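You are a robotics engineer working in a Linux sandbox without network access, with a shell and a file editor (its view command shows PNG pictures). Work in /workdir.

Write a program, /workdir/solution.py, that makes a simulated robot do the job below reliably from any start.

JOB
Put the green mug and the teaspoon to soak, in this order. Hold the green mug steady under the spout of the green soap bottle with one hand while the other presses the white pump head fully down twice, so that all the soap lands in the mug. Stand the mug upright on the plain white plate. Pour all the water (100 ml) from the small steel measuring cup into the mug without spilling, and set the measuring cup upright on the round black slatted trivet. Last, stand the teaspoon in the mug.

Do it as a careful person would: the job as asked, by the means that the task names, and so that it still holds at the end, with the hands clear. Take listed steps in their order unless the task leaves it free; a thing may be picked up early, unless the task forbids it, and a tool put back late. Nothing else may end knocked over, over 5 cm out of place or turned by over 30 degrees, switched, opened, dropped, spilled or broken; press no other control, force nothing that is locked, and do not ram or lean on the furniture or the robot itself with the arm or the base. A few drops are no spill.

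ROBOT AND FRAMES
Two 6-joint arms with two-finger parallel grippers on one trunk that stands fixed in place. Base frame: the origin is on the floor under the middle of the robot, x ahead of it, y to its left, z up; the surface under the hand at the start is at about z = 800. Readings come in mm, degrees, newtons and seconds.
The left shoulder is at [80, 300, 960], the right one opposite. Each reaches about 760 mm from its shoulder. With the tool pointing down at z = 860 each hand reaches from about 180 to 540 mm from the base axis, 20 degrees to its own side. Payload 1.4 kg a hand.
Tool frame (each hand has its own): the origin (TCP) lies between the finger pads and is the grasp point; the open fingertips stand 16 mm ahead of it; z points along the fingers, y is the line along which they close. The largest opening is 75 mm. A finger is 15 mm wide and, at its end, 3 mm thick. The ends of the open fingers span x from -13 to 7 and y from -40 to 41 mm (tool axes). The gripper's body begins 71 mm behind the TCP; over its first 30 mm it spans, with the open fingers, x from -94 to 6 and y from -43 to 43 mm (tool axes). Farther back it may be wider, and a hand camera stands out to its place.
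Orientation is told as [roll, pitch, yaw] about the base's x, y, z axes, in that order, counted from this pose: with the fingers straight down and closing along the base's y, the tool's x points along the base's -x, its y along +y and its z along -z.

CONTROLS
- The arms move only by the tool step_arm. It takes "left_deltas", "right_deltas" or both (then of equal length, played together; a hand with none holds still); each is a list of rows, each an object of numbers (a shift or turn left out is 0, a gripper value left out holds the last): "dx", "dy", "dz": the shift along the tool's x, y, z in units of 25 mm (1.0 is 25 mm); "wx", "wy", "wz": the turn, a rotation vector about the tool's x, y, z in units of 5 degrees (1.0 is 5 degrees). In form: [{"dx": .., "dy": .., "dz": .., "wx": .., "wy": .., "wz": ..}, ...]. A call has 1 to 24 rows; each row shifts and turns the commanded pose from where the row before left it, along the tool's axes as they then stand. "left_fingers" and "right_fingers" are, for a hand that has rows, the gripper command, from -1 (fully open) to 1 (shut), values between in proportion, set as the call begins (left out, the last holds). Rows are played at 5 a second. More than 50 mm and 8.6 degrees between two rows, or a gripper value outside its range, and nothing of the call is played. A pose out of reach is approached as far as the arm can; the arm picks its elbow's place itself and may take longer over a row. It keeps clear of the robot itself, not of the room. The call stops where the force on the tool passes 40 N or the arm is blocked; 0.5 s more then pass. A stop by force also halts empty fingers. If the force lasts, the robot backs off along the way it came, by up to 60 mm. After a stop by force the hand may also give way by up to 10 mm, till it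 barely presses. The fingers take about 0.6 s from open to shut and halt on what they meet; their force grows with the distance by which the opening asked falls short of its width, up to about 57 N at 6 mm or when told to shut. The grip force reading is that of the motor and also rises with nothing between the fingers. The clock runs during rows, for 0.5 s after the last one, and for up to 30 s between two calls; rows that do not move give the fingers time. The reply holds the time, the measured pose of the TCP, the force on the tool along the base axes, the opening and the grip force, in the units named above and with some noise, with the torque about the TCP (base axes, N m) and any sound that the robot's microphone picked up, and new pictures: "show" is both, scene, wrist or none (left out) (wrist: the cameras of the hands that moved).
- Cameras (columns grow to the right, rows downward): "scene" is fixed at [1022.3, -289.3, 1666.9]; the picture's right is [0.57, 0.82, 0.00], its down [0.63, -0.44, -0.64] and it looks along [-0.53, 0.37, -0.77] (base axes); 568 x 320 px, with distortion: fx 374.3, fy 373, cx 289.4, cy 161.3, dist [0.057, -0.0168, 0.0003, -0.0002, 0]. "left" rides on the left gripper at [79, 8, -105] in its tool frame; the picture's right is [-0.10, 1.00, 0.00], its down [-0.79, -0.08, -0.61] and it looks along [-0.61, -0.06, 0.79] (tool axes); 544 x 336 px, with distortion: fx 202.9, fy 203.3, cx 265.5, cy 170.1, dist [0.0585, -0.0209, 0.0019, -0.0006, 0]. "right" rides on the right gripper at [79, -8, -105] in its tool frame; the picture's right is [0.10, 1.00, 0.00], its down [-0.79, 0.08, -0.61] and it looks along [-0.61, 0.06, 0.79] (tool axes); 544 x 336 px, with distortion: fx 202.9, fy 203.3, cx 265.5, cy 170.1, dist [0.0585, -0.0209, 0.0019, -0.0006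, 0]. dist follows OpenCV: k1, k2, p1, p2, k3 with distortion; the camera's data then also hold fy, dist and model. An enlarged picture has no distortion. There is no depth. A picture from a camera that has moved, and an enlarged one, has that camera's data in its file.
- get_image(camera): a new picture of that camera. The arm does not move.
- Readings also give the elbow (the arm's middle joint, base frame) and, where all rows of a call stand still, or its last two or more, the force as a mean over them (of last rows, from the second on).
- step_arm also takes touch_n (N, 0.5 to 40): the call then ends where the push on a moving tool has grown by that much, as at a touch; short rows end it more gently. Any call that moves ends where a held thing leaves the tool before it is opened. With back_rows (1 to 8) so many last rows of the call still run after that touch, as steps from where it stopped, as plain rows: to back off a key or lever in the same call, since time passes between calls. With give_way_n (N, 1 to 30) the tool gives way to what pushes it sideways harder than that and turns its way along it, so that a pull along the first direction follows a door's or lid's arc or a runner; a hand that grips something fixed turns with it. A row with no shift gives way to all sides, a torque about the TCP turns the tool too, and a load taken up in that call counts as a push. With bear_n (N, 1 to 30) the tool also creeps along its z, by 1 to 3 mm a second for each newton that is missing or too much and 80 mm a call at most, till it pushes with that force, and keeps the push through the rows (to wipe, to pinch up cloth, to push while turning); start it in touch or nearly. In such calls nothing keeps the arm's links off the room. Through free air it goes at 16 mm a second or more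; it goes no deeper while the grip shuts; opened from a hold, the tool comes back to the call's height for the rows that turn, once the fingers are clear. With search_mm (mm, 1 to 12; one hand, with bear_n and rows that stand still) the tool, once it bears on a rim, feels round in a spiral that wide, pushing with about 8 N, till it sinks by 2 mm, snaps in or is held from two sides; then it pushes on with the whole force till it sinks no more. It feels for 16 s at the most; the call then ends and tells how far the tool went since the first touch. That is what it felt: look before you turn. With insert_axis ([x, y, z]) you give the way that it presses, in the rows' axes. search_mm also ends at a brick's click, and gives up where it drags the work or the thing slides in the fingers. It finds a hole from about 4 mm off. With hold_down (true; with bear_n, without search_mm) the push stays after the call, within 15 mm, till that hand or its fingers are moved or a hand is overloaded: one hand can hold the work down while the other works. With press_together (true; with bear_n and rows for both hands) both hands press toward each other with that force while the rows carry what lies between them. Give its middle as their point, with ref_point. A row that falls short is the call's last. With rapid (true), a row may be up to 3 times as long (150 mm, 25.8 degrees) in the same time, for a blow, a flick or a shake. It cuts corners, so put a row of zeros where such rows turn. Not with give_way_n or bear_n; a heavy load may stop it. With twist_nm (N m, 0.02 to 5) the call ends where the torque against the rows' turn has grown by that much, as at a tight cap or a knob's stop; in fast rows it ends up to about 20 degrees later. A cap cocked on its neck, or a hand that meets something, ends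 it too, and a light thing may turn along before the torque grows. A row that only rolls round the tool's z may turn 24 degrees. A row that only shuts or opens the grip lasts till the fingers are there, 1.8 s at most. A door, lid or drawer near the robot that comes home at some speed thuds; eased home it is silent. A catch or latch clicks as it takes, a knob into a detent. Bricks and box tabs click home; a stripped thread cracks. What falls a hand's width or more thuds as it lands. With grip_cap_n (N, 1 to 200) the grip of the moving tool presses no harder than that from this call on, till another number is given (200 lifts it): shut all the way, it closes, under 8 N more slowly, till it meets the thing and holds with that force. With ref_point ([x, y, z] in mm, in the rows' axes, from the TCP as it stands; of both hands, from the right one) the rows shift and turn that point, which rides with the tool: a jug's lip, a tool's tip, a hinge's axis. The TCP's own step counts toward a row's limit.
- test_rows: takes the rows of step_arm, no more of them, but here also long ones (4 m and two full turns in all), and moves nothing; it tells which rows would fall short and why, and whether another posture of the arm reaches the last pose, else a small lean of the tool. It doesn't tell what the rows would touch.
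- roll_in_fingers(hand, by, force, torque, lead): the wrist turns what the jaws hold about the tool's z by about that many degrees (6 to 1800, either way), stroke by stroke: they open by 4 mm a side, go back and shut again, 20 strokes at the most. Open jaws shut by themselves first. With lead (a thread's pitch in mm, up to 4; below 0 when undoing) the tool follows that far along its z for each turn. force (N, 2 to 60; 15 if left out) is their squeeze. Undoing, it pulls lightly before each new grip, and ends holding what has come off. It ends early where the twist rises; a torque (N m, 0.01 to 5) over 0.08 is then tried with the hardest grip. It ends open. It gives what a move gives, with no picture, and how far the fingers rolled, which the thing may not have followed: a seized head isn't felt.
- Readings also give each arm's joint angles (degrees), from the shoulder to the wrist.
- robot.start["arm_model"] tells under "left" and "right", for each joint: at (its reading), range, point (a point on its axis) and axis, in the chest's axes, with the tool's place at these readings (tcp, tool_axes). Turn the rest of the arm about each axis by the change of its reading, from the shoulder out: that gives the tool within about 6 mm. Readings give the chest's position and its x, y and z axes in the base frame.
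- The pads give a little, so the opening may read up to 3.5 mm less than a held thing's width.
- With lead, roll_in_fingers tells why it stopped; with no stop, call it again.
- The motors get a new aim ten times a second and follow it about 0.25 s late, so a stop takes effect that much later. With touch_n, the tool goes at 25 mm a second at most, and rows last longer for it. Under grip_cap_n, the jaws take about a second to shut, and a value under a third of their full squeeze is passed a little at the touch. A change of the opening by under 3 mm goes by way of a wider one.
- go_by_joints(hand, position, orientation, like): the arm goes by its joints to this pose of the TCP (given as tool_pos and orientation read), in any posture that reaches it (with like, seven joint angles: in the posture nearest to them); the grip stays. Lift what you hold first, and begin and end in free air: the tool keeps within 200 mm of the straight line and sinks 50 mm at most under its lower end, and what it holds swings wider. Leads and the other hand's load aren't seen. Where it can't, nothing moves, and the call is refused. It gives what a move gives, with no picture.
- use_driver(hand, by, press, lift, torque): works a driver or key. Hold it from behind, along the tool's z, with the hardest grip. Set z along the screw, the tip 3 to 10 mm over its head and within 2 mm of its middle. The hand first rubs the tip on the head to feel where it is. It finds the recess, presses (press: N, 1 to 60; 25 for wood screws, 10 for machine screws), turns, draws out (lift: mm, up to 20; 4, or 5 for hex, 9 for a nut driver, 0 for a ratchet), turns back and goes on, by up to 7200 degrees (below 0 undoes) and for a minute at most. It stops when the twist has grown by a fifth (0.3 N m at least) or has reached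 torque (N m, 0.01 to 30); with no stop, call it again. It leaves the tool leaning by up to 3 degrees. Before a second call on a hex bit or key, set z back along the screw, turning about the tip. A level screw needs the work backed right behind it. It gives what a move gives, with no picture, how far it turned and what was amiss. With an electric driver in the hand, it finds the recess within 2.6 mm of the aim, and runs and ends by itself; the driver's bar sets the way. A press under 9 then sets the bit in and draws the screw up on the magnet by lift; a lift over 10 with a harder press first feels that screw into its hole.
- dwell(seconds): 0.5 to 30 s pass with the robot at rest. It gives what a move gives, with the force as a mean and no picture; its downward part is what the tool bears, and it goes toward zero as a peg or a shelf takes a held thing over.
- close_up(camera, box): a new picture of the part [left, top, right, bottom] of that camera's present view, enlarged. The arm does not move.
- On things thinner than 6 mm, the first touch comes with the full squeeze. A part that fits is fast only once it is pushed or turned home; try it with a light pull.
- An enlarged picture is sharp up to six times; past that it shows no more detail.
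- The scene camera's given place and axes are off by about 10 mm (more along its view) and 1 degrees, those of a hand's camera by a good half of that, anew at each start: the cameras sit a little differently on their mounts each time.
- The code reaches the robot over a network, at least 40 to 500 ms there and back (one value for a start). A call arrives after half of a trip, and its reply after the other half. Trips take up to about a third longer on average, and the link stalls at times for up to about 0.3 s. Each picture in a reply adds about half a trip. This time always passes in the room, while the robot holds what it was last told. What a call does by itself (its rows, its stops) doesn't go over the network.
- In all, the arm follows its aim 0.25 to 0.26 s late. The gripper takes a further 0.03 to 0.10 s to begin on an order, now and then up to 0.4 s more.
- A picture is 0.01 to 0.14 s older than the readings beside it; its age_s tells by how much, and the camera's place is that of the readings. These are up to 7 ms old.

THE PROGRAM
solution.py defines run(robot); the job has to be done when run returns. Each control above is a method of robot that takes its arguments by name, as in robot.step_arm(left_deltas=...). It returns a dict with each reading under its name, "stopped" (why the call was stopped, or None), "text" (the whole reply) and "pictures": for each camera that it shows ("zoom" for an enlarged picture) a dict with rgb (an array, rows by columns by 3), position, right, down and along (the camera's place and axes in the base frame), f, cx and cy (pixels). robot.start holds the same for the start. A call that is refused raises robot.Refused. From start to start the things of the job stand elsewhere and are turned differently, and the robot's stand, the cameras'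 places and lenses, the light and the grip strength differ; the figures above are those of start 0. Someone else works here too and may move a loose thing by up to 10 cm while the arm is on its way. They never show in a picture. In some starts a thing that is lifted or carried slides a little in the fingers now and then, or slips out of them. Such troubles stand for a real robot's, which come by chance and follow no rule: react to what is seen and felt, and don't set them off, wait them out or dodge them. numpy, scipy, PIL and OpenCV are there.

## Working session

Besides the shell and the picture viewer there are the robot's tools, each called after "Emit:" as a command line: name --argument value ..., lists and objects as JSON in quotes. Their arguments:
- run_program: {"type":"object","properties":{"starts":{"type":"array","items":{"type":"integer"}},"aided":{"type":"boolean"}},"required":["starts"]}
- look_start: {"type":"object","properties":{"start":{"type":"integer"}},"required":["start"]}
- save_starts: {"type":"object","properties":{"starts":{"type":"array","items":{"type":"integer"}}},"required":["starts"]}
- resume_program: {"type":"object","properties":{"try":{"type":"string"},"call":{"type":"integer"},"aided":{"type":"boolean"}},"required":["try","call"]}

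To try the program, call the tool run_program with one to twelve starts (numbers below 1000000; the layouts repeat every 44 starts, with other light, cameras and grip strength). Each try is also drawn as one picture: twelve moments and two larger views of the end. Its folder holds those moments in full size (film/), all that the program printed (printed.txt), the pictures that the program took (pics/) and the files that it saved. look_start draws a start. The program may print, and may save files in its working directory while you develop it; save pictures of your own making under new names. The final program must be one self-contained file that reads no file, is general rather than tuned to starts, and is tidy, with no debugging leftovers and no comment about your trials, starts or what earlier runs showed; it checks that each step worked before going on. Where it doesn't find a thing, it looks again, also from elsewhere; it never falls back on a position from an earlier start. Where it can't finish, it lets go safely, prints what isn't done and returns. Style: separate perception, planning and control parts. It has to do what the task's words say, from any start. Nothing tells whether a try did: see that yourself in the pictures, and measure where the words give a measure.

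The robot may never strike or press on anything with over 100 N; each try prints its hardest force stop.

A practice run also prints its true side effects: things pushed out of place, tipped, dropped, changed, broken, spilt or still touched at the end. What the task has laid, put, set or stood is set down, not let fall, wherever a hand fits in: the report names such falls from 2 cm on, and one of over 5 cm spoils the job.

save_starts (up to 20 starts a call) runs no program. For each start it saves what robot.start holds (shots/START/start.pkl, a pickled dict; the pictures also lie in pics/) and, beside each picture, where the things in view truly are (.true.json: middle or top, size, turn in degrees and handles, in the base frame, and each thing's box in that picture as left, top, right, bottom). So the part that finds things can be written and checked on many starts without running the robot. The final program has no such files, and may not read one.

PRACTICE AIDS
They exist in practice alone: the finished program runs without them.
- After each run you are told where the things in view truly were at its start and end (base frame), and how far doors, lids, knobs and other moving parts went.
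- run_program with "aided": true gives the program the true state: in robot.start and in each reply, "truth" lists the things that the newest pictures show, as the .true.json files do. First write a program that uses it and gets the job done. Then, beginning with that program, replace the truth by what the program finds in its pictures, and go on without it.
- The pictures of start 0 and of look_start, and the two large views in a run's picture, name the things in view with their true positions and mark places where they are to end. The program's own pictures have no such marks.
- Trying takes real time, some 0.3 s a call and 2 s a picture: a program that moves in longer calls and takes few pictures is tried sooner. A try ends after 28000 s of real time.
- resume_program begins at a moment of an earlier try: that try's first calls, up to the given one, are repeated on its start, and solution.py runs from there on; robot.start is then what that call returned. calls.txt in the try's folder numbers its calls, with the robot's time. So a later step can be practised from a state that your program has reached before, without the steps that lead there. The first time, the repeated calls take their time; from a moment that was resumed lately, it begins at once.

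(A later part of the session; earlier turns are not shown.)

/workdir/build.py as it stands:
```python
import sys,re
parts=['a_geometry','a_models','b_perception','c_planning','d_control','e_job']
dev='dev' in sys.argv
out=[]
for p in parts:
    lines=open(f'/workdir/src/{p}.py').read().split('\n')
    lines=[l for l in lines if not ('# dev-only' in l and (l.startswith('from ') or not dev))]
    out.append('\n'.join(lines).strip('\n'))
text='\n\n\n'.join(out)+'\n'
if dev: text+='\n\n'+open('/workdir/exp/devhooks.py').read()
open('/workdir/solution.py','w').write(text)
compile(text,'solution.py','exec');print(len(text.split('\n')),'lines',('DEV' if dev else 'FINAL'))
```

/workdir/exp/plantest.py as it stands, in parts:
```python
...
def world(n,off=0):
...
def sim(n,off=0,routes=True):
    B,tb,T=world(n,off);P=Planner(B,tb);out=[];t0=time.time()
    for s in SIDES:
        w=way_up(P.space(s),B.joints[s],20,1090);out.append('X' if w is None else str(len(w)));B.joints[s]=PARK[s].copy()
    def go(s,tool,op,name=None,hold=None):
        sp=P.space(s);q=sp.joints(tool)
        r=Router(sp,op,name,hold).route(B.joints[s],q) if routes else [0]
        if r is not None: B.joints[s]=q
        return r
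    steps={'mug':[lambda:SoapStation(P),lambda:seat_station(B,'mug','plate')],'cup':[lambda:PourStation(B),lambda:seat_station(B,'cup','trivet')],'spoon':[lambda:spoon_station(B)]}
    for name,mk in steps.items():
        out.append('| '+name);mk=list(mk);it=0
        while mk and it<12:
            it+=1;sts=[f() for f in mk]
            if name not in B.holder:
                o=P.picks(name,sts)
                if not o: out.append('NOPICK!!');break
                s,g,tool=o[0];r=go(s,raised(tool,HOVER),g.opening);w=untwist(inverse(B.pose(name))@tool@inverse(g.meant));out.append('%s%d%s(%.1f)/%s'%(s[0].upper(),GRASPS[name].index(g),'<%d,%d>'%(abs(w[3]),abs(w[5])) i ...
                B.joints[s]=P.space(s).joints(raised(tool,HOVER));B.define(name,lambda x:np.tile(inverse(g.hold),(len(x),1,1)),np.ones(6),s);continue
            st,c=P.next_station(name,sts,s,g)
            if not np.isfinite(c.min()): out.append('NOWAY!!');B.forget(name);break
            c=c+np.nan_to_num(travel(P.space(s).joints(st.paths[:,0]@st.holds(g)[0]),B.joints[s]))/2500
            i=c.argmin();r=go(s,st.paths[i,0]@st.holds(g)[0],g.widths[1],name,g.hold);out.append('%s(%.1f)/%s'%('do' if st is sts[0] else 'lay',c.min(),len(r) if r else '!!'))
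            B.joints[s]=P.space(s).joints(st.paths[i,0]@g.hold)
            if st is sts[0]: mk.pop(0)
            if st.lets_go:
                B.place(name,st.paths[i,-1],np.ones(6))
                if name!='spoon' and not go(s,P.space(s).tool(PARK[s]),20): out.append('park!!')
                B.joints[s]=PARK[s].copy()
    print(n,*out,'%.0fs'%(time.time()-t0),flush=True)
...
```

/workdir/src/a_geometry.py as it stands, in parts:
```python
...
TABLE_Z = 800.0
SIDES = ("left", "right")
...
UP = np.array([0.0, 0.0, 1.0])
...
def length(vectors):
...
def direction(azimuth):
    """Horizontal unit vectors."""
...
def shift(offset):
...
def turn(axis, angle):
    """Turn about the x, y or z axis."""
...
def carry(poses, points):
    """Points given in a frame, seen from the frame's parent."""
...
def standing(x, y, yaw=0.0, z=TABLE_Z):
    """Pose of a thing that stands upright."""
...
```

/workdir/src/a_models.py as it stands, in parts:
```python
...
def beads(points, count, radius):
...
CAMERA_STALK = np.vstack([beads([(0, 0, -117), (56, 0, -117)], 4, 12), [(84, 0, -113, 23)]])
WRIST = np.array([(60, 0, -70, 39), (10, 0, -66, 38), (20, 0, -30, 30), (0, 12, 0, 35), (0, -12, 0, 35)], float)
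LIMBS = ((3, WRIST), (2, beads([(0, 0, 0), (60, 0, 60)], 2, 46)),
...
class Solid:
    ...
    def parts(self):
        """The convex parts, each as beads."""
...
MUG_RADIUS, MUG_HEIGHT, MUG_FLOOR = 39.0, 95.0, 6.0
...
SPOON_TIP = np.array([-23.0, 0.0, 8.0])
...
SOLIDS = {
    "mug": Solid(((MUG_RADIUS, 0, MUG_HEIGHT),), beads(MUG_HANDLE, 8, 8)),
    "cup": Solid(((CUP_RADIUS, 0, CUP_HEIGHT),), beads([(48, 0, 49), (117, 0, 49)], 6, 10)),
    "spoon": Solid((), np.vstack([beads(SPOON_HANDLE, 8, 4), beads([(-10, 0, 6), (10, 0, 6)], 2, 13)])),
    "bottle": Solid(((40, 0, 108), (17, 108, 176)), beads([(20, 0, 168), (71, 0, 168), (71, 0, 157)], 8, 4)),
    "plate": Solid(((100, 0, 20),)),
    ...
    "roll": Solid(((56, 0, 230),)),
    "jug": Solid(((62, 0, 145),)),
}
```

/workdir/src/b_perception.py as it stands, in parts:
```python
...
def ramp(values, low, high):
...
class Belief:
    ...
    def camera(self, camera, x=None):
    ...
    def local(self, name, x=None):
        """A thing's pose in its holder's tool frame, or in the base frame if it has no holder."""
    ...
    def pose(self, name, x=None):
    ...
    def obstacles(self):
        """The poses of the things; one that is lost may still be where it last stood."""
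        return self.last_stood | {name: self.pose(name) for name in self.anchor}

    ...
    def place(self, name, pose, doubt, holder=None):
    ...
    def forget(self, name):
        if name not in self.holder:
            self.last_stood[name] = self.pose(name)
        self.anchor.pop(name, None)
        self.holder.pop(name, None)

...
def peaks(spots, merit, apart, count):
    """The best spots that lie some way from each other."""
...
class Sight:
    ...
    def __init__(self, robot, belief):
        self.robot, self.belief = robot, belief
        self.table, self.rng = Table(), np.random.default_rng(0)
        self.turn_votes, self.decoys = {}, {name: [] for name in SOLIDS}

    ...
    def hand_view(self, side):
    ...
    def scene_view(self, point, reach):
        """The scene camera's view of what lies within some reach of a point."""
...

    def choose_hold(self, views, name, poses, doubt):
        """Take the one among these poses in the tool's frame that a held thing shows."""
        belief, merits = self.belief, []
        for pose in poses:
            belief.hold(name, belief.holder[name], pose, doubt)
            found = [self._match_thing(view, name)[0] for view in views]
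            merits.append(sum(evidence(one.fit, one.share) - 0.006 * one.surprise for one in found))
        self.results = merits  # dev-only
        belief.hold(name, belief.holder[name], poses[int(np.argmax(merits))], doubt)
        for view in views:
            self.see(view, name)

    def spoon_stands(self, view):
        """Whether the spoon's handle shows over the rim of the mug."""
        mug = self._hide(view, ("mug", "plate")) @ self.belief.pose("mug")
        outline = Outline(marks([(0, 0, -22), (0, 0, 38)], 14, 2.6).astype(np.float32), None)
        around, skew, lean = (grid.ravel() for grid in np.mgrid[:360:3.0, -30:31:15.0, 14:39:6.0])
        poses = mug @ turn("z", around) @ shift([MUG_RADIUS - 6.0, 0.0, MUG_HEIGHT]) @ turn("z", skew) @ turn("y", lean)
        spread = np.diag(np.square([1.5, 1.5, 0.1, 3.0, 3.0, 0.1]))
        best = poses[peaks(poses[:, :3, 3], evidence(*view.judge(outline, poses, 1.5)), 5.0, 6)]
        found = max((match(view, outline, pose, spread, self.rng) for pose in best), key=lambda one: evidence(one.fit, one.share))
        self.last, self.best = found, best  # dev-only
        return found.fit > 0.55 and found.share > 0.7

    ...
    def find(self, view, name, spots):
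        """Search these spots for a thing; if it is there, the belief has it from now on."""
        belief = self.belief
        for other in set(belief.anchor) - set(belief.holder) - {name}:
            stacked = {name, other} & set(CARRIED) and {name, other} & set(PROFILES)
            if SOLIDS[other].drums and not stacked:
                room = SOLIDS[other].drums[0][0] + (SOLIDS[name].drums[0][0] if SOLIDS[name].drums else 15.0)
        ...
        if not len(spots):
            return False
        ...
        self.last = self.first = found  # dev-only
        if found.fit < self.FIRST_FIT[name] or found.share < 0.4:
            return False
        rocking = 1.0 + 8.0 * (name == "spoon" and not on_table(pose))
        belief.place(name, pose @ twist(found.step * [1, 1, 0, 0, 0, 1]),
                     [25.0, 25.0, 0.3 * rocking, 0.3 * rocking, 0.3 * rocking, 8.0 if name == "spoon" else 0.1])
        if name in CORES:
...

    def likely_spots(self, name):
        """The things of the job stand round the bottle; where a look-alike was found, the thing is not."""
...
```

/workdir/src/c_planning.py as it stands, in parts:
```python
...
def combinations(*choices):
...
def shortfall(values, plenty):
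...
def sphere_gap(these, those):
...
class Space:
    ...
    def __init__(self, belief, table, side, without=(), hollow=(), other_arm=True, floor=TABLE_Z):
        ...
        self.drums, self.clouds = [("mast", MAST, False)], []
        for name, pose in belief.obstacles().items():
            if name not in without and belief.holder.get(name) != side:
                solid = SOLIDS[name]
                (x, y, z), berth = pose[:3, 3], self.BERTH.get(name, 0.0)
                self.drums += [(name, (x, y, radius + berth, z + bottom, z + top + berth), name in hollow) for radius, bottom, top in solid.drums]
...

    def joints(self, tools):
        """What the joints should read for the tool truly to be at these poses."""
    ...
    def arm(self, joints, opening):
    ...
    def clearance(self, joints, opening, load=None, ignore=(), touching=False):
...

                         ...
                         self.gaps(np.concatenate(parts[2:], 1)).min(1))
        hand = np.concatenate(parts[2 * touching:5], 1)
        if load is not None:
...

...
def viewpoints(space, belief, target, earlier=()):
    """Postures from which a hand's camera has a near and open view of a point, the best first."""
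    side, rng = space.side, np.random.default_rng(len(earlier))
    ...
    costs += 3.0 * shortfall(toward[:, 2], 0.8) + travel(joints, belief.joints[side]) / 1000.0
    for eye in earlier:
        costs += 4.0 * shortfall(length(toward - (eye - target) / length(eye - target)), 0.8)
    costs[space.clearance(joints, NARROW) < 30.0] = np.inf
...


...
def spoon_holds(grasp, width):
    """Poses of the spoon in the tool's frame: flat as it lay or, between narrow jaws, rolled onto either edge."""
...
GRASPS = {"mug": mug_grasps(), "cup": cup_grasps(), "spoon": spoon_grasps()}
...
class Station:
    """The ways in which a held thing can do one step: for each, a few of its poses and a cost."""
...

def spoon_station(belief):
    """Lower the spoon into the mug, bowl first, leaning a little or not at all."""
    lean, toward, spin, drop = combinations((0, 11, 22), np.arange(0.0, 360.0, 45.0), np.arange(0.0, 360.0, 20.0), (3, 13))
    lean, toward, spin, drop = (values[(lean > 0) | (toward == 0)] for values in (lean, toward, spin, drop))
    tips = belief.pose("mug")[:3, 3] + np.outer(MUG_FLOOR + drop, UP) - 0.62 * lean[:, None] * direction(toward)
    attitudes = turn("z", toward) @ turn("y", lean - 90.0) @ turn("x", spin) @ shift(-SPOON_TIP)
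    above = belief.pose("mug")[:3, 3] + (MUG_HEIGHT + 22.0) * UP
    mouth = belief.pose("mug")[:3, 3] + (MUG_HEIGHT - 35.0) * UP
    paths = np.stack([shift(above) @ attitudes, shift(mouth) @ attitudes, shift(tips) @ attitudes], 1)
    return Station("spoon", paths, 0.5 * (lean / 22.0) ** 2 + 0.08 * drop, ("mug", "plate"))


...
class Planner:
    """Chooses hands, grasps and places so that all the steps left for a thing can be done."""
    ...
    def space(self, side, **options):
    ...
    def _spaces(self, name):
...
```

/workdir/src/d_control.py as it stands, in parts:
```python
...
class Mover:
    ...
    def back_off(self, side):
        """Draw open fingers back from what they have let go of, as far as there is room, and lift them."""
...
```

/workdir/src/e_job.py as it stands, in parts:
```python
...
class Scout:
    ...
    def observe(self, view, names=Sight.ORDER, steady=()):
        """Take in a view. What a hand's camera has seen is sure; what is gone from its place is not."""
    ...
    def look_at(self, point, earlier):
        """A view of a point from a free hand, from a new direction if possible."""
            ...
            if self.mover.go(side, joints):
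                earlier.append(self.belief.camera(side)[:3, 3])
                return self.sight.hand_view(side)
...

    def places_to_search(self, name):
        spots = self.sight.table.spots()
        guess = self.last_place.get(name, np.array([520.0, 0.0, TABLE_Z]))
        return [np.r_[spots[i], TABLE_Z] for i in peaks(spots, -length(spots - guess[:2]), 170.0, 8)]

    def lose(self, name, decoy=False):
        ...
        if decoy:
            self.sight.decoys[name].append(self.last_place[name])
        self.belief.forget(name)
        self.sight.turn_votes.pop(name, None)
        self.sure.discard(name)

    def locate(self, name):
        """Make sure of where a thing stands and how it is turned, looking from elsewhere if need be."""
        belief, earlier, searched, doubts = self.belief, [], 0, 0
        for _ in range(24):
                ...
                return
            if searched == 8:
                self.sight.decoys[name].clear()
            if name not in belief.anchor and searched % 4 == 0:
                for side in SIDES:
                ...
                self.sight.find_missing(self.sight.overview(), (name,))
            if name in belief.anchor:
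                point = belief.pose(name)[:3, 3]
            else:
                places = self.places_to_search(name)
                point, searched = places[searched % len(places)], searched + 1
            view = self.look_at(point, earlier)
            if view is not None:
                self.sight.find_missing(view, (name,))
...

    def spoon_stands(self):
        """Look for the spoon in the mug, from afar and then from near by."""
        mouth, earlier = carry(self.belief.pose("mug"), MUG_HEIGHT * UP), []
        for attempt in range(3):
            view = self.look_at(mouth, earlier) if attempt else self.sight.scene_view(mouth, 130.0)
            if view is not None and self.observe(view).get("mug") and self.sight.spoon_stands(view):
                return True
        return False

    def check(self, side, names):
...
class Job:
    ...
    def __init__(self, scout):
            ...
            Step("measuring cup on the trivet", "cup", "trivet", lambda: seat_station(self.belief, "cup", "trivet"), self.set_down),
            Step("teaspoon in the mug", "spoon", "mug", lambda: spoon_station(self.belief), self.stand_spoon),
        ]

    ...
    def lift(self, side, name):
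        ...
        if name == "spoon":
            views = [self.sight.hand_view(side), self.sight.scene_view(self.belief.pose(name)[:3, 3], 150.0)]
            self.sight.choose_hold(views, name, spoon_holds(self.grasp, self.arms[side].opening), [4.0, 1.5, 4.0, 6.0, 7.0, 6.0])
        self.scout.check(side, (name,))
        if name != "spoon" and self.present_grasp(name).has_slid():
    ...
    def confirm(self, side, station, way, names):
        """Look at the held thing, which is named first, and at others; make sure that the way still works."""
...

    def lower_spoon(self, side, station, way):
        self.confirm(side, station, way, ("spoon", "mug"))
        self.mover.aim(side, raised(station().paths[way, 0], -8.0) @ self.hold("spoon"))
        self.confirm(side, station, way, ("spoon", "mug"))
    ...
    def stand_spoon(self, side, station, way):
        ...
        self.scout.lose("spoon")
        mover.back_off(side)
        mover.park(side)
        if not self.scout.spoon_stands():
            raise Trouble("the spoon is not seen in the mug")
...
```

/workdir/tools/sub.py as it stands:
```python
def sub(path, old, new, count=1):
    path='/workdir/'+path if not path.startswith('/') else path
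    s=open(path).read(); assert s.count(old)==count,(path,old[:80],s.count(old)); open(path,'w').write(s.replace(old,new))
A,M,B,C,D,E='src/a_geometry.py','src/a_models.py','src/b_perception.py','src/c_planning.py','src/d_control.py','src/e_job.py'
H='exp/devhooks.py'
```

```bash
cd /workdir && grep -n "obstacles()\|last_stood\|spoon_station" src/*.py exp/*.py | grep -v "^exp/final" | cut -c1-170 && PYTHONPATH=tools:$PYTHONPATH python3 - <<'E'
from sub import *
sub(M,"[(60, 0, -70, 39), (10, 0, -66, 38), (20, 0, -30, 30), (0, 12, 0, 35), (0, -12, 0, 35)]","[(62, 0, -68, 41), (10, 0, -66, 38), (20, 0, -30, 30), (0, 14, 0, 35), (0, -14, 0, 35)]")
sub(M,'''    "jug": Solid(((62, 0, 145),)),
}''','''    "jug": Solid(((62, 0, 145),)),
}
STANDING_SPOON = Solid(((58, MUG_HEIGHT, 138),))''')
sub(C,"hand = np.concatenate(parts[2 * touching:5], 1)","hand = np.concatenate(parts[2 * touching:6], 1)")
sub(B,'''        """The poses of the things; one that is lost may still be where it last stood."""
        return self.last_stood | {name: self.pose(name) for name in self.anchor}''','''        """The solids of the things and their poses; one that is lost may still be where it last stood."""
        return self.last_stood | {name: (SOLIDS[name], self.pose(name)) for name in self.anchor}''')
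sub(B,"self.last_stood[name] = self.pose(name)","self.last_stood[name] = SOLIDS[name], self.pose(name)")
sub(C,'''        for name, pose in belief.obstacles().items():
            if name not in without and belief.holder.get(name) != side:
                solid = SOLIDS[name]
''','''        for name, (solid, pose) in belief.obstacles().items():
            if name not in without and belief.holder.get(name) != side:
''')
# spoon station with line of sight
sub(C,'''def spoon_station(belief):
    """Lower the spoon into the mug, bowl first, leaning a little or not at all."""
    lean, toward, spin, drop = combinations((0, 11, 22), np.arange(0.0, 360.0, 45.0), np.arange(0.0, 360.0, 20.0), (3, 13))
    lean, toward, spin, drop = (values[(lean > 0) | (toward == 0)] for values in (lean, toward, spin, drop))
    tips = belief.pose("mug")[:3, 3] + np.outer(MUG_FLOOR + drop, UP) - 0.62 * lean[:, None] * direction(toward)
    attitudes = turn("z", toward) @ turn("y", lean - 90.0) @ turn("x", spin) @ shift(-SPOON_TIP)
    above = belief.pose("mug")[:3, 3] + (MUG_HEIGHT + 22.0) * UP
    mouth = belief.pose("mug")[:3, 3] + (MUG_HEIGHT - 35.0) * UP
    paths = np.stack([shift(above) @ attitudes, shift(mouth) @ attitudes, shift(tips) @ attitudes], 1)
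    return Station("spoon", paths, 0.5 * (lean / 22.0) ** 2 + 0.08 * drop, ("mug", "plate"))
''','''class SpoonStation(Station):
    """Lower the spoon into the mug, bowl first, leaning a little or not at all, and if possible in sight of the scene camera."""

    def __init__(self, belief):
        lean, toward, spin, drop = combinations((0, 11, 22), np.arange(0.0, 360.0, 45.0), np.arange(0.0, 360.0, 20.0), (3, 13))
        lean, toward, spin, drop = (values[(lean > 0) | (toward == 0)] for values in (lean, toward, spin, drop))
        foot = belief.pose("mug")[:3, 3]
        above, mouth = foot + (MUG_HEIGHT + 22.0) * UP, foot + (MUG_HEIGHT - 35.0) * UP
        tips = foot + np.outer(MUG_FLOOR + drop, UP) - 0.62 * lean[:, None] * direction(toward)
        attitudes = turn("z", toward) @ turn("y", lean - 90.0) @ turn("x", spin) @ shift(-SPOON_TIP)
        paths = np.stack([shift(above) @ attitudes, shift(mouth) @ attitudes, shift(tips) @ attitudes], 1)
        super().__init__("spoon", paths, 0.5 * (lean / 22.0) ** 2 + 0.08 * drop, ("mug", "plate"))
        self.sight_line = beads([above + 30.0 * UP, belief.camera("scene")[:3, 3]], 80, 0)[:30]

    def rate(self, space, grasp):
        costs = super().rate(space, grasp)
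        able = np.isfinite(costs)
        if able.any():
            arms = np.concatenate(space.arm(space.joints(self.paths[able, 0] @ grasp.hold), grasp.widths[1]), 1)
            costs[able] += 1.5 * shortfall(sphere_gap(arms.reshape(-1, 4), self.sight_line).reshape(len(arms), -1).min(1), 25.0)
        return costs
''')
sub(E,"lambda: spoon_station(self.belief)","lambda: SpoonStation(self.belief)")
# choose_hold with favours
sub(B,'''    def choose_hold(self, views, name, poses, doubt):
        """Take the one among these poses in the tool's frame that a held thing shows."""''','''    def choose_hold(self, views, name, poses, doubt, favours=0.0):
        """Take the one among these poses in the tool's frame that a held thing shows, with some favour for likely ones."""''')
sub(B,"poses[int(np.argmax(merits))], doubt)","poses[np.argmax(np.add(merits, favours))], doubt)")
sub(B,'''        """Whether the spoon's handle shows over the rim of the mug."""''','''        """How surely, from 0 to 1, the spoon's handle shows over the rim of the mug."""''')
sub(B,"return found.fit > 0.55 and found.share > 0.7","return ramp(found.fit, 0.45, 0.75) * (found.share > 0.7)")
sub(E,'''        mouth, earlier = carry(self.belief.pose("mug"), MUG_HEIGHT * UP), []
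        for attempt in range(3):
            view = self.look_at(mouth, earlier) if attempt else self.sight.scene_view(mouth, 130.0)
            if view is not None and self.observe(view).get("mug") and self.sight.spoon_stands(view):
                return True
        return False
''','''        mouth, earlier, sureness = carry(self.belief.pose("mug"), MUG_HEIGHT * UP), [], 0.0
        for attempt in range(4):
            view = self.look_at(mouth, earlier) if attempt else self.sight.scene_view(mouth, 130.0)
            if view is not None and self.observe(view).get("mug"):
                sureness += self.sight.spoon_stands(view)
            if sureness >= 1.0:
                return True
        return False

    def see_hold(self, side, name, poses, doubt, favours=0.0):
        """Find out with both cameras which of these poses in the tool's frame a held thing has."""
        views = [self.sight.hand_view(side), self.sight.scene_view(self.belief.pose(name)[:3, 3], 150.0)]
        self.sight.choose_hold(views, name, poses, doubt, favours)
''')
sub(E,'''            views = [self.sight.hand_view(side), self.sight.scene_view(self.belief.pose(name)[:3, 3], 150.0)]
            self.sight.choose_hold(views, name, spoon_holds(self.grasp, self.arms[side].opening), [4.0, 1.5, 4.0, 6.0, 7.0, 6.0])
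''','''            self.scout.see_hold(side, name, spoon_holds(self.grasp, self.arms[side].opening), [4.0, 1.5, 4.0, 6.0, 7.0, 6.0])
''')
sub(E,'''    def lower_spoon(self, side, station, way):
        self.confirm(side, station, way, ("spoon", "mug"))
''','''    def look_for_swing(self, side):
        """The spoon may have swung between the jaws on its way, which the hand's camera alone hardly shows."""
        swings, pivot = np.arange(-48.0, 49.0, 12.0), 13.0 * UP
        poses = shift(pivot) @ turn("y", swings) @ shift(-pivot) @ self.belief.local("spoon")
        self.scout.see_hold(side, "spoon", poses, [3.0, 1.5, 3.0, 2.0, 4.0, 3.0], 0.22 * (swings == 0.0))

    def lower_spoon(self, side, station, way):
        self.look_for_swing(side)
        self.confirm(side, station, way, ("spoon", "mug"))
''')
sub(E,'''        mover.back_off(side)
''','''        mover.back_off(side)
        self.belief.last_stood["spoon"] = STANDING_SPOON, self.belief.pose("mug")
''')
# glimpses
sub(B,"self.turn_votes, self.decoys = {}, {name: [] for name in SOLIDS}","self.turn_votes, self.decoys, self.glimpses = {}, {name: [] for name in SOLIDS}, {name: [] for name in SOLIDS}")
sub(B,'''        if found.fit < self.FIRST_FIT[name] or found.share < 0.4:
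            return False
''','''        if found.fit < self.FIRST_FIT[name] or found.share < 0.4:
            if found.fit > 0.7 * self.FIRST_FIT[name] and found.share > 0.3:
                self.glimpses[name].append((found.fit, pose[:3, 3]))
            return False
''')
sub(E,'''    def places_to_search(self, name):
        spots = self.sight.table.spots()
        guess = self.last_place.get(name, np.array([520.0, 0.0, TABLE_Z]))
        return [np.r_[spots[i], TABLE_Z] for i in peaks(spots, -length(spots - guess[:2]), 170.0, 8)]
''','''    def place_to_search(self, name, searched):
        """By turns, a place where something like the thing has shown, and a fresh one, from where it last was outward."""
        glimpses, spots = self.sight.glimpses[name], self.sight.likely_spots(name)
        guess = self.last_place.get(name, np.array([520.0, 0.0, TABLE_Z]))
        if glimpses and len(searched) % 2 == 0:
            return max(glimpses, key=lambda seen: seen[0] - 0.08 * sum(length(seen[1] - place) < 40.0 for place in searched))[1]
        fresh = np.min([np.full(len(spots), 170.0)] + [length(spots - place[:2]) for place in searched], axis=0)
        return np.r_[spots[np.argmax(10.0 * fresh - length(spots - guess[:2]))], TABLE_Z] if len(spots) else guess
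''')
sub(E,'''            self.sight.decoys[name].append(self.last_place[name])
''','''            self.sight.decoys[name].append(self.last_place[name])
        else:
            self.sight.glimpses[name].clear()
''')
sub(E,"belief, earlier, searched, doubts = self.belief, [], 0, 0","belief, earlier, searched, doubts = self.belief, [], [], 0")
sub(E,"if searched == 8:","if len(searched) == 8:")
sub(E,"and searched % 4 == 0:","and len(searched) % 4 == 0:")
sub(E,'''            if name in belief.anchor:
                point = belief.pose(name)[:3, 3]
            else:
                places = self.places_to_search(name)
                point, searched = places[searched % len(places)], searched + 1
            view = self.look_at(point, earlier)
''','''            if name not in belief.anchor:
                searched.append(self.place_to_search(name, searched))
            view = self.look_at(belief.pose(name)[:3, 3] if name in belief.anchor else searched[-1], earlier)
''')
sub(E,"earlier.append(self.belief.camera(side)[:3, 3])","earlier.append((point, self.belief.camera(side)[:3, 3]))")
sub(C,'''    """Postures from which a hand's camera has a near and open view of a point, the best first."""''','''    """Postures from which a hand's camera has a near, open and new view of a point, the best first.

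    Earlier looks are given as the point looked at and the camera's place.
    """''')
sub(C,'''    for eye in earlier:
        costs += 4.0''','''    for eye in [eye for point, eye in earlier if length(point - target) < 80.0]:
        costs += 4.0''')
E
sed -i 's/spoon_station(/SpoonStation(/' exp/*test*.py exp/heights.py; cat exp/recovertest.py; cd exp; export PYTHONPATH=../src:$PYTHONPATH; (python3 plantest.py 0 $(seq 0 2 43) > /tmp/pa.txt 2>&1 & python3 plantest.py 0 $(seq 1 2 43) > /tmp/pb.txt 2>&1; wait); sort -n /tmp/pa.txt /tmp/pb.txt
```

```text
src/b_perception.py:291:        self.anchor, self.holder, self.last_stood = {}, {}, {}
src/b_perception.py:328:        return self.last_stood | {name: self.pose(name) for name in self.anchor}
src/b_perception.py:382:        self.last_stood.pop(name, None)
src/b_perception.py:396:            self.last_stood[name] = self.pose(name)
src/c_planning.py:59:        for name, pose in belief.obstacles().items():
src/c_planning.py:470:def spoon_station(belief):
src/e_job.py:184:            Step("teaspoon in the mug", "spoon", "mug", lambda: spoon_station(self.belief), self.stand_spoon),
exp/dbg2.py:4:sp=P._spaces('spoon');st=spoon_station(B)
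exp/held.py:13:    B=Belief.__new__(Belief);B.last_stood={};B.__dict__.update(copy.deepcopy(d['belief']));return B
exp/plantest.py:22:    steps={'mug':[lambda:SoapStation(P),lambda:seat_station(B,'mug','plate')],'cup':[lambda:PourStation(B),lambda:seat_station(B,'cup','trivet')],'spoo
exp/t50.py:3:    B,T,P=load(run,n);name='spoon';S=spoon_station(B);hold=inverse(B.local(name));g=replace(GRASPS[name][gi],hold=hold)

_once=set()
_hun=Job.hold_under_nozzle
def _h(self,side,station,way):
    if 'a' not in _once:
        _once.add('a');self.scout.check(side,('mug','bottle'));b=Job.bring;Job.bring=lambda *a,**k:None
        try: self.put_away(side)
        finally: Job.bring=b
        raise Trouble('test: put down on the spot')
    _hun(self,side,station,way)
Job.hold_under_nozzle=_h
_pour=Job.pour
def _pr(self,side,station,way):
    if 'b' not in _once:
        _once.add('b');self.scout.lose('mug');l=Scout.locate
        def fail(s,name):
            if name=='mug': Scout.locate=l;raise GiveUp('test')
            l(s,name)
        Scout.locate=fail
        raise Trouble('test: mug lost')
    _pour(self,side,station,way)
Job.pour=_pr
0 1 2 | mug R41(4.0)/2 do(3.3)/2 do(0.1)/2 | cup L4(4.2)/1 do(0.4)/3 do(4.2)/4 | spoon L16<24,0>(7.1)/1 lay(4.5)/1 L8<0,0>(1.4)/1 do(1.3)/4 11s
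1 1 2 | mug R16(4.0)/1 do(3.6)/1 do(0.1)/2 | cup R2(5.3)/1 do(1.5)/2 do(3.2)/3 | spoon L6<0,0>(5.4)/1 lay(5.4)/1 R8<0,0>(2.3)/2 do(2.5)/3 14s
2 1 1 | mug R44(7.7)/1 lay(7.4)/1 R2(4.2)/1 do(3.3)/2 do(0.1)/2 | cup L3(7.8)/1 lay(7.8)/1 R4(4.8)/1 do(1.3)/2 lay(3.9)/2 L5(0.6)/1 do(0.5)/2 | spoon L2<0,0>(4.9)/1 lay(5.1)/1 R8<0,0>(1.9)/1 do(1.6)/2 13s
3 1 1 | mug L1(3.3)/2 do(2.4)/1 do(0.2)/2 | cup L4(1.3)/1 do(0.8)/2 do(0.4)/3 | spoon L8<5,9>(3.9)/1 do(1.4)/5 11s
4 1 1 | mug R2(5.1)/1 do(4.3)/1 do(0.1)/2 | cup R4(4.3)/1 do(1.2)/2 lay(3.5)/2 L4(0.3)/1 do(0.5)/1 | spoon L6<0,0>(4.7)/1 lay(4.8)/1 R8<0,0>(1.7)/1 do(1.7)/2 5s
5 1 2 | mug R67(10.8)/1 lay(10.3)/1 L2(7.1)/2 do(2.8)/2 lay(3.7)/3 R20(0.5)/1 do(0.2)/2 | cup R4(0.3)/1 do(0.2)/2 do(0.5)/3 | spoon R18<11,9>(5.6)/2 lay(4.6)/1 R8<0,0>(1.5)/1 do(1.7)/4 19s
6 1 2 | mug L1(3.5)/2 do(2.5)/2 do(0.1)/2 | cup L8(5.9)/1 lay(5.6)/1 L4(2.5)/1 do(0.1)/4 do(2.6)/5 | spoon L21<12,0>(6.1)/1 lay(4.7)/2 L8<0,0>(1.4)/1 do(1.2)/3 18s
7 1 2 | mug R61(4.0)/2 do(3.3)/2 do(0.1)/2 | cup L8(6.4)/1 lay(6.0)/1 L5(2.8)/1 do(0.7)/3 do(2.1)/6 | spoon L18<11,9>(5.8)/1 lay(4.6)/2 L8<0,0>(1.4)/1 do(1.2)/3 11s
8 1 1 | mug R77(4.0)/1 do(3.6)/2 do(0.2)/4 | cup R5(0.7)/1 do(0.4)/3 do(0.6)/3 | spoon L6<0,0>(4.8)/1 lay(4.8)/1 R8<0,0>(1.6)/1 do(1.7)/3 14s
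9 1 1 | mug R61(4.0)/1 do(3.6)/3 do(0.2)/2 | cup R5(0.7)/2 do(0.2)/3 do(0.6)/3 | spoon R15<0,0>(2.2)/2 do(1.5)/4 13s
10 1 1 | mug L65(3.7)/2 do(3.2)/2 do(0.2)/2 | cup L9(4.4)/1 lay(4.2)/1 L4(0.9)/1 do(0.7)/2 do(0.4)/4 | spoon L0<8,9>(4.5)/1 do(2.4)/4 14s
11 1 2 | mug R53(4.0)/1 do(3.4)/2 do(0.1)/2 | cup L10(4.0)/1 lay(3.8)/1 R4(0.6)/2 do(0.4)/2 do(0.9)/3 | spoon R9<3,0>(3.2)/2 do(2.8)/3 17s
12 1 1 | mug R29(3.5)/1 do(3.1)/2 do(0.2)/3 | cup L10(3.7)/1 lay(3.4)/1 R4(0.3)/2 do(0.6)/3 do(0.5)/8 | spoon R15<2,19>(4.3)/2 do(1.8)/3 18s
13 1 1 | mug R1(3.4)/1 do(2.5)/2 do(0.1)/3 | cup L1(3.5)/2 lay(3.4)/1 R4(0.3)/2 do(0.2)/4 do(0.3)/2 | spoon R15<2,9>(3.1)/2 do(1.5)/5 15s
14 1 1 | mug R69(3.3)/1 do(2.7)/2 do(0.2)/3 | cup R4(0.3)/2 do(0.4)/4 do(0.3)/4 | spoon L8<0,0>(4.3)/1 do(4.3)/5 14s
15 1 1 | mug L65(3.7)/1 do(3.1)/2 do(0.2)/2 | cup L4(0.5)/1 do(0.7)/3 do(0.3)/4 | spoon L18<12,0>(5.1)/1 lay(4.6)/1 L8<0,0>(1.4)/1 do(1.3)/4 13s
16 1 2 | mug R57(3.9)/1 do(3.4)/2 do(0.1)/3 | cup R4(4.2)/2 do(0.5)/2 do(4.5)/3 | spoon R15<2,19>(8.0)/2 do(1.6)/2 16s
17 1 2 | mug R29(4.0)/2 do(3.5)/2 do(0.1)/2 | cup L4(0.8)/1 do(0.8)/3 do(0.3)/4 | spoon L18<24,0>(6.2)/1 lay(4.6)/2 L8<0,0>(1.4)/1 do(1.2)/3 12s
18 1 1 | mug R9(4.0)/1 do(3.5)/2 do(0.1)/3 | cup R4(0.3)/1 do(0.2)/2 do(0.5)/4 | spoon L2<4,0>(4.9)/1 lay(4.7)/1 R8<0,0>(1.5)/2 do(1.5)/3 14s
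19 1 2 | mug L1(3.2)/1 do(2.3)/1 do(0.1)/2 | cup L8(3.5)/1 lay(3.3)/1 L4(0.1)/1 do(0.3)/4 do(0.4)/5 | spoon L18<0,10>(5.0)/1 lay(4.6)/2 L8<0,0>(1.4)/2 do(1.3)/2 14s
20 1 2 | mug R33(3.9)/1 do(3.4)/3 do(0.1)/3 | cup L2(3.3)/1 lay(3.5)/1 R4(0.1)/2 do(0.3)/3 do(0.3)/4 | spoon R15<0,0>(2.1)/2 do(1.4)/3 13s
21 1 1 | mug R21(3.6)/1 do(3.0)/1 do(0.2)/2 | cup L4(0.8)/1 do(0.9)/3 do(0.4)/4 | spoon L18<11,9>(5.7)/1 lay(4.9)/1 L8<0,0>(1.7)/1 do(1.5)/3 12s
22 1 1 | mug L1(3.4)/1 do(2.4)/2 do(0.2)/2 | cup L9(4.0)/1 lay(3.8)/1 L4(0.5)/1 do(0.5)/2 do(0.2)/3 | spoon L8<2,9>(2.4)/1 do(1.4)/4 13s
23 1 2 | mug R1(3.7)/2 do(2.8)/1 do(0.2)/2 | cup L8(3.7)/1 lay(3.4)/1 L4(0.2)/1 do(0.2)/2 do(0.2)/4 | spoon L17<24,0>(6.3)/1 lay(4.7)/2 L8<0,0>(1.4)/1 do(1.2)/2 18s
24 1 1 | mug R2(3.2)/2 do(2.3)/2 do(0.2)/4 | cup L4(0.5)/1 do(0.7)/3 do(0.2)/4 | spoon L9<0,0>(2.4)/1 do(2.3)/4 11s
25 1 1 | mug L1(3.3)/2 do(2.5)/2 do(0.1)/2 | cup L4(0.1)/1 do(0.5)/2 do(0.3)/3 | spoon L8<3,0>(2.0)/1 do(1.4)/4 13s
26 1 1 | mug L1(3.3)/2 do(2.4)/2 do(0.2)/2 | cup L4(2.1)/1 do(0.5)/3 do(0.5)/5 | spoon L0<9,0>(4.0)/1 do(2.3)/4 10s
27 1 1 | mug R2(5.1)/1 do(4.3)/1 do(0.1)/2 | cup R5(6.3)/1 do(1.0)/2 lay(5.5)/2 L5(2.2)/1 do(2.1)/2 | spoon L2<0,0>(5.0)/1 lay(5.1)/2 R8<0,0>(2.0)/1 do(1.9)/3 7s
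28 1 1 | mug R2(4.2)/1 do(3.3)/1 do(0.1)/2 | cup L10(8.4)/1 lay(8.1)/1 R4(5.0)/1 do(1.0)/2 lay(4.3)/2 L4(1.1)/1 do(1.3)/2 | spoon L6<0,0>(5.2)/1 lay(5.2)/1 R8<0,0>(1.9)/1 do(1.7)/2 6s
29 1 1 | mug R48(4.0)/1 do(3.6)/1 do(0.2)/3 | cup L3(5.1)/1 lay(5.1)/1 R4(2.1)/1 do(0.5)/3 do(2.2)/3 | spoon R20<11,9>(6.4)/2 lay(4.9)/1 R8<0,0>(1.7)/2 do(1.9)/4 14s
30 1 2 | mug R9(3.9)/1 do(3.4)/2 do(0.1)/2 | cup R4(2.2)/2 do(0.3)/2 do(2.4)/3 | spoon R16<11,9>(6.5)/2 lay(5.2)/1 R8<0,0>(2.0)/2 do(2.1)/3 13s
31 1 2 | mug R1(3.7)/2 do(2.8)/1 do(0.2)/2 | cup L4(2.1)/1 do(0.4)/2 do(2.3)/4 | spoon L8<2,9>(3.2)/1 do(1.5)/6 14s
32 1 2 | mug R2(3.4)/2 do(2.6)/4 do(0.2)/3 | cup L9(4.7)/1 lay(4.4)/1 L4(1.1)/1 do(0.3)/2 do(1.0)/4 | spoon L22<11,9>(5.5)/1 lay(4.6)/1 L8<0,0>(1.4)/1 do(1.3)/3 12s
33 1 1 | mug R13(3.5)/1 do(2.9)/1 do(0.2)/2 | cup L10(5.0)/1 lay(4.8)/1 R5(1.6)/2 do(0.6)/4 do(1.3)/5 | spoon R15<0,0>(2.4)/2 do(1.8)/4 12s
34 1 1 | mug R21(3.5)/1 do(3.0)/2 do(0.1)/3 | cup L6(3.4)/1 do(1.5)/4 do(0.1)/5 | spoon L8<3,0>(3.3)/1 do(2.8)/5 12s
35 1 1 | mug R8(23.1)/1 lay(22.7)/1 L3(19.6)/2 do(11.5)/4 lay(5.7)/3 R2(1.0)/2 do(0.4)/1 | cup R5(5.7)/1 do(1.4)/2 lay(4.6)/2 L5(1.3)/1 do(1.2)/1 | spoon L6<0,0>(5.2)/1 lay(5.3)/1 R8<0,0>(2.2)/1 do(2.1)/2 15s
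36 1 2 | mug L73(3.6)/1 do(3.1)/2 do(0.1)/2 | cup L4(0.3)/1 do(0.3)/3 do(0.4)/4 | spoon L2<0,0>(4.4)/1 lay(4.6)/2 L8<0,0>(1.4)/1 do(1.3)/3 14s
37 1 1 | mug R29(3.5)/1 do(2.9)/2 do(0.2)/3 | cup L1(4.6)/1 lay(4.6)/1 R5(1.4)/2 do(0.7)/8 do(1.4)/3 | spoon L2<0,0>(5.2)/1 lay(5.3)/1 R8<0,0>(2.1)/2 do(2.2)/3 17s
38 1 2 | mug R2(3.2)/2 do(2.4)/2 do(0.1)/2 | cup L4(0.2)/1 do(0.3)/2 do(0.3)/4 | spoon L0<4,9>(3.6)/1 do(2.4)/3 11s
39 1 1 | mug R69(3.3)/1 do(2.9)/3 do(0.2)/2 | cup L10(3.5)/1 lay(3.2)/1 R4(0.1)/2 do(0.3)/5 do(0.3)/4 | spoon R15<0,9>(2.4)/2 do(1.5)/4 14s
40 1 1 | mug R29(4.1)/1 do(3.7)/2 do(0.2)/4 | cup R4(0.6)/1 do(0.4)/3 do(0.7)/3 | spoon L22<12,0>(5.4)/1 lay(4.8)/1 R8<0,0>(1.6)/1 do(1.7)/3 14s
41 1 2 | mug R57(3.9)/1 do(3.4)/2 do(0.1)/3 | cup R2(4.6)/1 do(1.6)/3 do(3.2)/4 | spoon L18<12,0>(5.3)/1 lay(4.7)/1 R8<0,0>(1.6)/2 do(1.7)/4 12s
42 1 1 | mug R48(10.4)/1 lay(10.0)/2 R2(6.9)/2 do(6.1)/2 do(0.1)/2 | cup R5(4.5)/1 do(1.0)/3 lay(3.5)/2 L4(0.3)/1 do(0.4)/1 | spoon L2<0,0>(5.2)/1 lay(5.4)/1 R8<0,0>(2.2)/1 do(2.1)/3 12s
43 1 2 | mug L9(3.5)/1 do(2.9)/1 do(0.2)/2 | cup L8(3.5)/1 lay(3.3)/1 L4(0.1)/1 do(0.3)/7 do(0.3)/2 | spoon L2<0,0>(4.4)/1 lay(4.7)/1 L8<0,0>(1.4)/1 do(1.3)/2 15s
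```

```bash
cd /workdir/exp; export PYTHONPATH=../src:$PYTHONPATH; cat > t60.py <<'E'
from plantest import *
for n in range(0,44,2):
    B,tb,T=world(n);P=Planner(B,tb);p=B.pose('plate');B.place('mug',standing(p[0,3],p[1,3],0,806.5),np.ones(6))
    S=SpoonStation(B);sp=P._spaces('spoon');o=[]
    for s in SIDES:
      for gi in(8,15,0):
        g=GRASPS['spoon'][gi];a=Station.rate(S,sp[s],g);b=S.rate(sp[s],g)
        if np.isfinite(a.min()): o.append('%s%d %.1f(+%.1f)->%.1f(+%.1f)'%(s[0],gi,a.min(),b[a.argmin()]-a.min(),a[b.argmin()],b.min()-a[b.argmin()]))
    print(n,*o,sep=' | ')
E
python3 t60.py 2>&1 | grep -v Warn
```

```text
0 | l8 1.1(+0.0)->1.1(+0.0) | l15 4.0(+0.0)->4.0(+0.0) | l0 2.1(+0.0)->2.1(+0.0) | r8 1.1(+0.0)->1.1(+0.0) | r15 1.5(+0.0)->1.5(+0.0) | r0 2.1(+0.2)->2.1(+0.2)
2 | r8 1.4(+0.0)->1.4(+0.0) | r0 2.6(+0.2)->2.7(+0.0)
4 | r8 1.4(+0.2)->1.4(+0.0) | r0 2.2(+0.4)->2.6(+0.0)
6 | l8 1.1(+0.0)->1.1(+0.0) | l15 2.1(+0.0)->2.1(+0.0) | l0 2.1(+0.0)->2.1(+0.0) | r8 1.1(+0.0)->1.1(+0.0) | r15 1.5(+0.0)->1.5(+0.0) | r0 2.1(+0.0)->2.1(+0.0)
8 | r8 1.3(+0.0)->1.3(+0.0) | r15 1.3(+0.0)->1.3(+0.0) | r0 2.4(+0.3)->2.4(+0.0)
10 | l8 1.1(+0.0)->1.1(+0.0) | l0 2.1(+0.0)->2.1(+0.0) | r8 1.4(+0.0)->1.4(+0.0) | r15 1.6(+0.0)->1.6(+0.0) | r0 2.5(+0.0)->2.5(+0.0)
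12 | l8 1.8(+0.0)->1.8(+0.0) | l0 3.0(+0.0)->3.0(+0.0) | r8 1.8(+0.0)->1.8(+0.0) | r15 1.4(+0.0)->1.4(+0.0) | r0 2.9(+0.0)->2.9(+0.0)
14 | l8 3.9(+0.0)->3.9(+0.0) | r8 1.5(+0.1)->1.5(+0.1) | r15 1.3(+0.0)->1.3(+0.0) | r0 2.6(+0.3)->2.7(+0.0)
16 | r8 1.5(+0.0)->1.5(+0.0) | r15 1.2(+0.0)->1.2(+0.0) | r0 2.6(+0.0)->2.6(+0.0)
18 | l8 6.2(+0.0)->6.2(+0.0) | r8 1.2(+0.0)->1.2(+0.0) | r15 1.4(+0.0)->1.4(+0.0) | r0 2.2(+0.0)->2.2(+0.0)
20 | l8 6.0(+0.0)->6.0(+0.0) | r8 1.3(+0.0)->1.3(+0.0) | r15 1.2(+0.0)->1.2(+0.0) | r0 2.4(+0.0)->2.4(+0.0)
22 | l8 1.1(+0.0)->1.1(+0.0) | l15 3.6(+1.5)->3.6(+1.5) | l0 2.1(+0.0)->2.1(+0.0) | r8 1.6(+0.0)->1.6(+0.0) | r15 1.5(+0.0)->1.5(+0.0) | r0 2.6(+0.0)->2.6(+0.0)
24 | l8 1.1(+0.0)->1.1(+0.0) | l15 3.3(+0.0)->3.3(+0.0) | l0 2.1(+0.0)->2.1(+0.0) | r8 1.5(+0.0)->1.5(+0.0) | r15 1.2(+0.0)->1.2(+0.0) | r0 2.7(+0.0)->2.7(+0.0)
26 | l8 1.1(+0.0)->1.1(+0.0) | l15 4.0(+0.0)->4.0(+0.0) | l0 2.1(+0.0)->2.1(+0.0) | r8 1.1(+0.0)->1.1(+0.0) | r15 1.5(+0.0)->1.5(+0.0) | r0 2.1(+0.0)->2.1(+0.0)
28 | r8 1.4(+0.1)->1.4(+0.0) | r0 2.2(+0.0)->2.2(+0.0)
30 | r8 1.7(+0.0)->1.7(+0.0) | r15 1.1(+0.0)->1.1(+0.0) | r0 2.9(+0.0)->2.9(+0.0)
32 | l8 1.1(+0.5)->1.1(+0.0) | l15 4.1(+0.0)->4.1(+0.0) | l0 2.1(+1.1)->2.1(+0.0) | r8 1.1(+0.0)->1.1(+0.0) | r15 1.5(+0.0)->1.5(+0.0) | r0 2.1(+0.0)->2.1(+0.0)
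34 | l8 2.5(+0.0)->2.5(+0.0) | l0 4.3(+0.0)->4.3(+0.0) | r8 1.1(+0.0)->1.1(+0.0) | r15 1.4(+0.0)->1.4(+0.0) | r0 2.1(+0.0)->2.1(+0.0)
36 | l8 1.1(+0.0)->1.1(+0.0) | l15 1.6(+0.0)->1.6(+0.0) | l0 2.1(+0.0)->2.1(+0.0) | r8 1.2(+0.0)->1.2(+0.0) | r15 1.7(+0.0)->1.7(+0.0) | r0 2.2(+0.0)->2.2(+0.0)
38 | l8 1.1(+0.0)->1.1(+0.0) | l15 2.4(+0.0)->2.4(+0.0) | l0 2.1(+0.0)->2.1(+0.0) | r8 1.1(+0.0)->1.1(+0.0) | r15 1.5(+0.0)->1.5(+0.0) | r0 2.1(+0.0)->2.1(+0.0)
40 | r8 1.3(+0.0)->1.3(+0.0) | r15 1.2(+0.0)->1.2(+0.0) | r0 2.4(+0.0)->2.4(+0.0)
42 | r8 1.9(+0.0)->1.9(+0.0) | r0 2.8(+0.0)->2.8(+0.0)
```

```bash
cd /workdir && python3 build.py dev && python3 tools/unused.py
```

```text
2591 lines DEV
unused _os 2496
arg _see_before view 2548
arg _see_before name 2548
arg _see_before shifted 2548
arg _see_before fits 2548
arg _see_after view 2549
arg _see_after fits 2549
arg _track_after r 2552
arg _surv r 2563
arg _note s 2509
```

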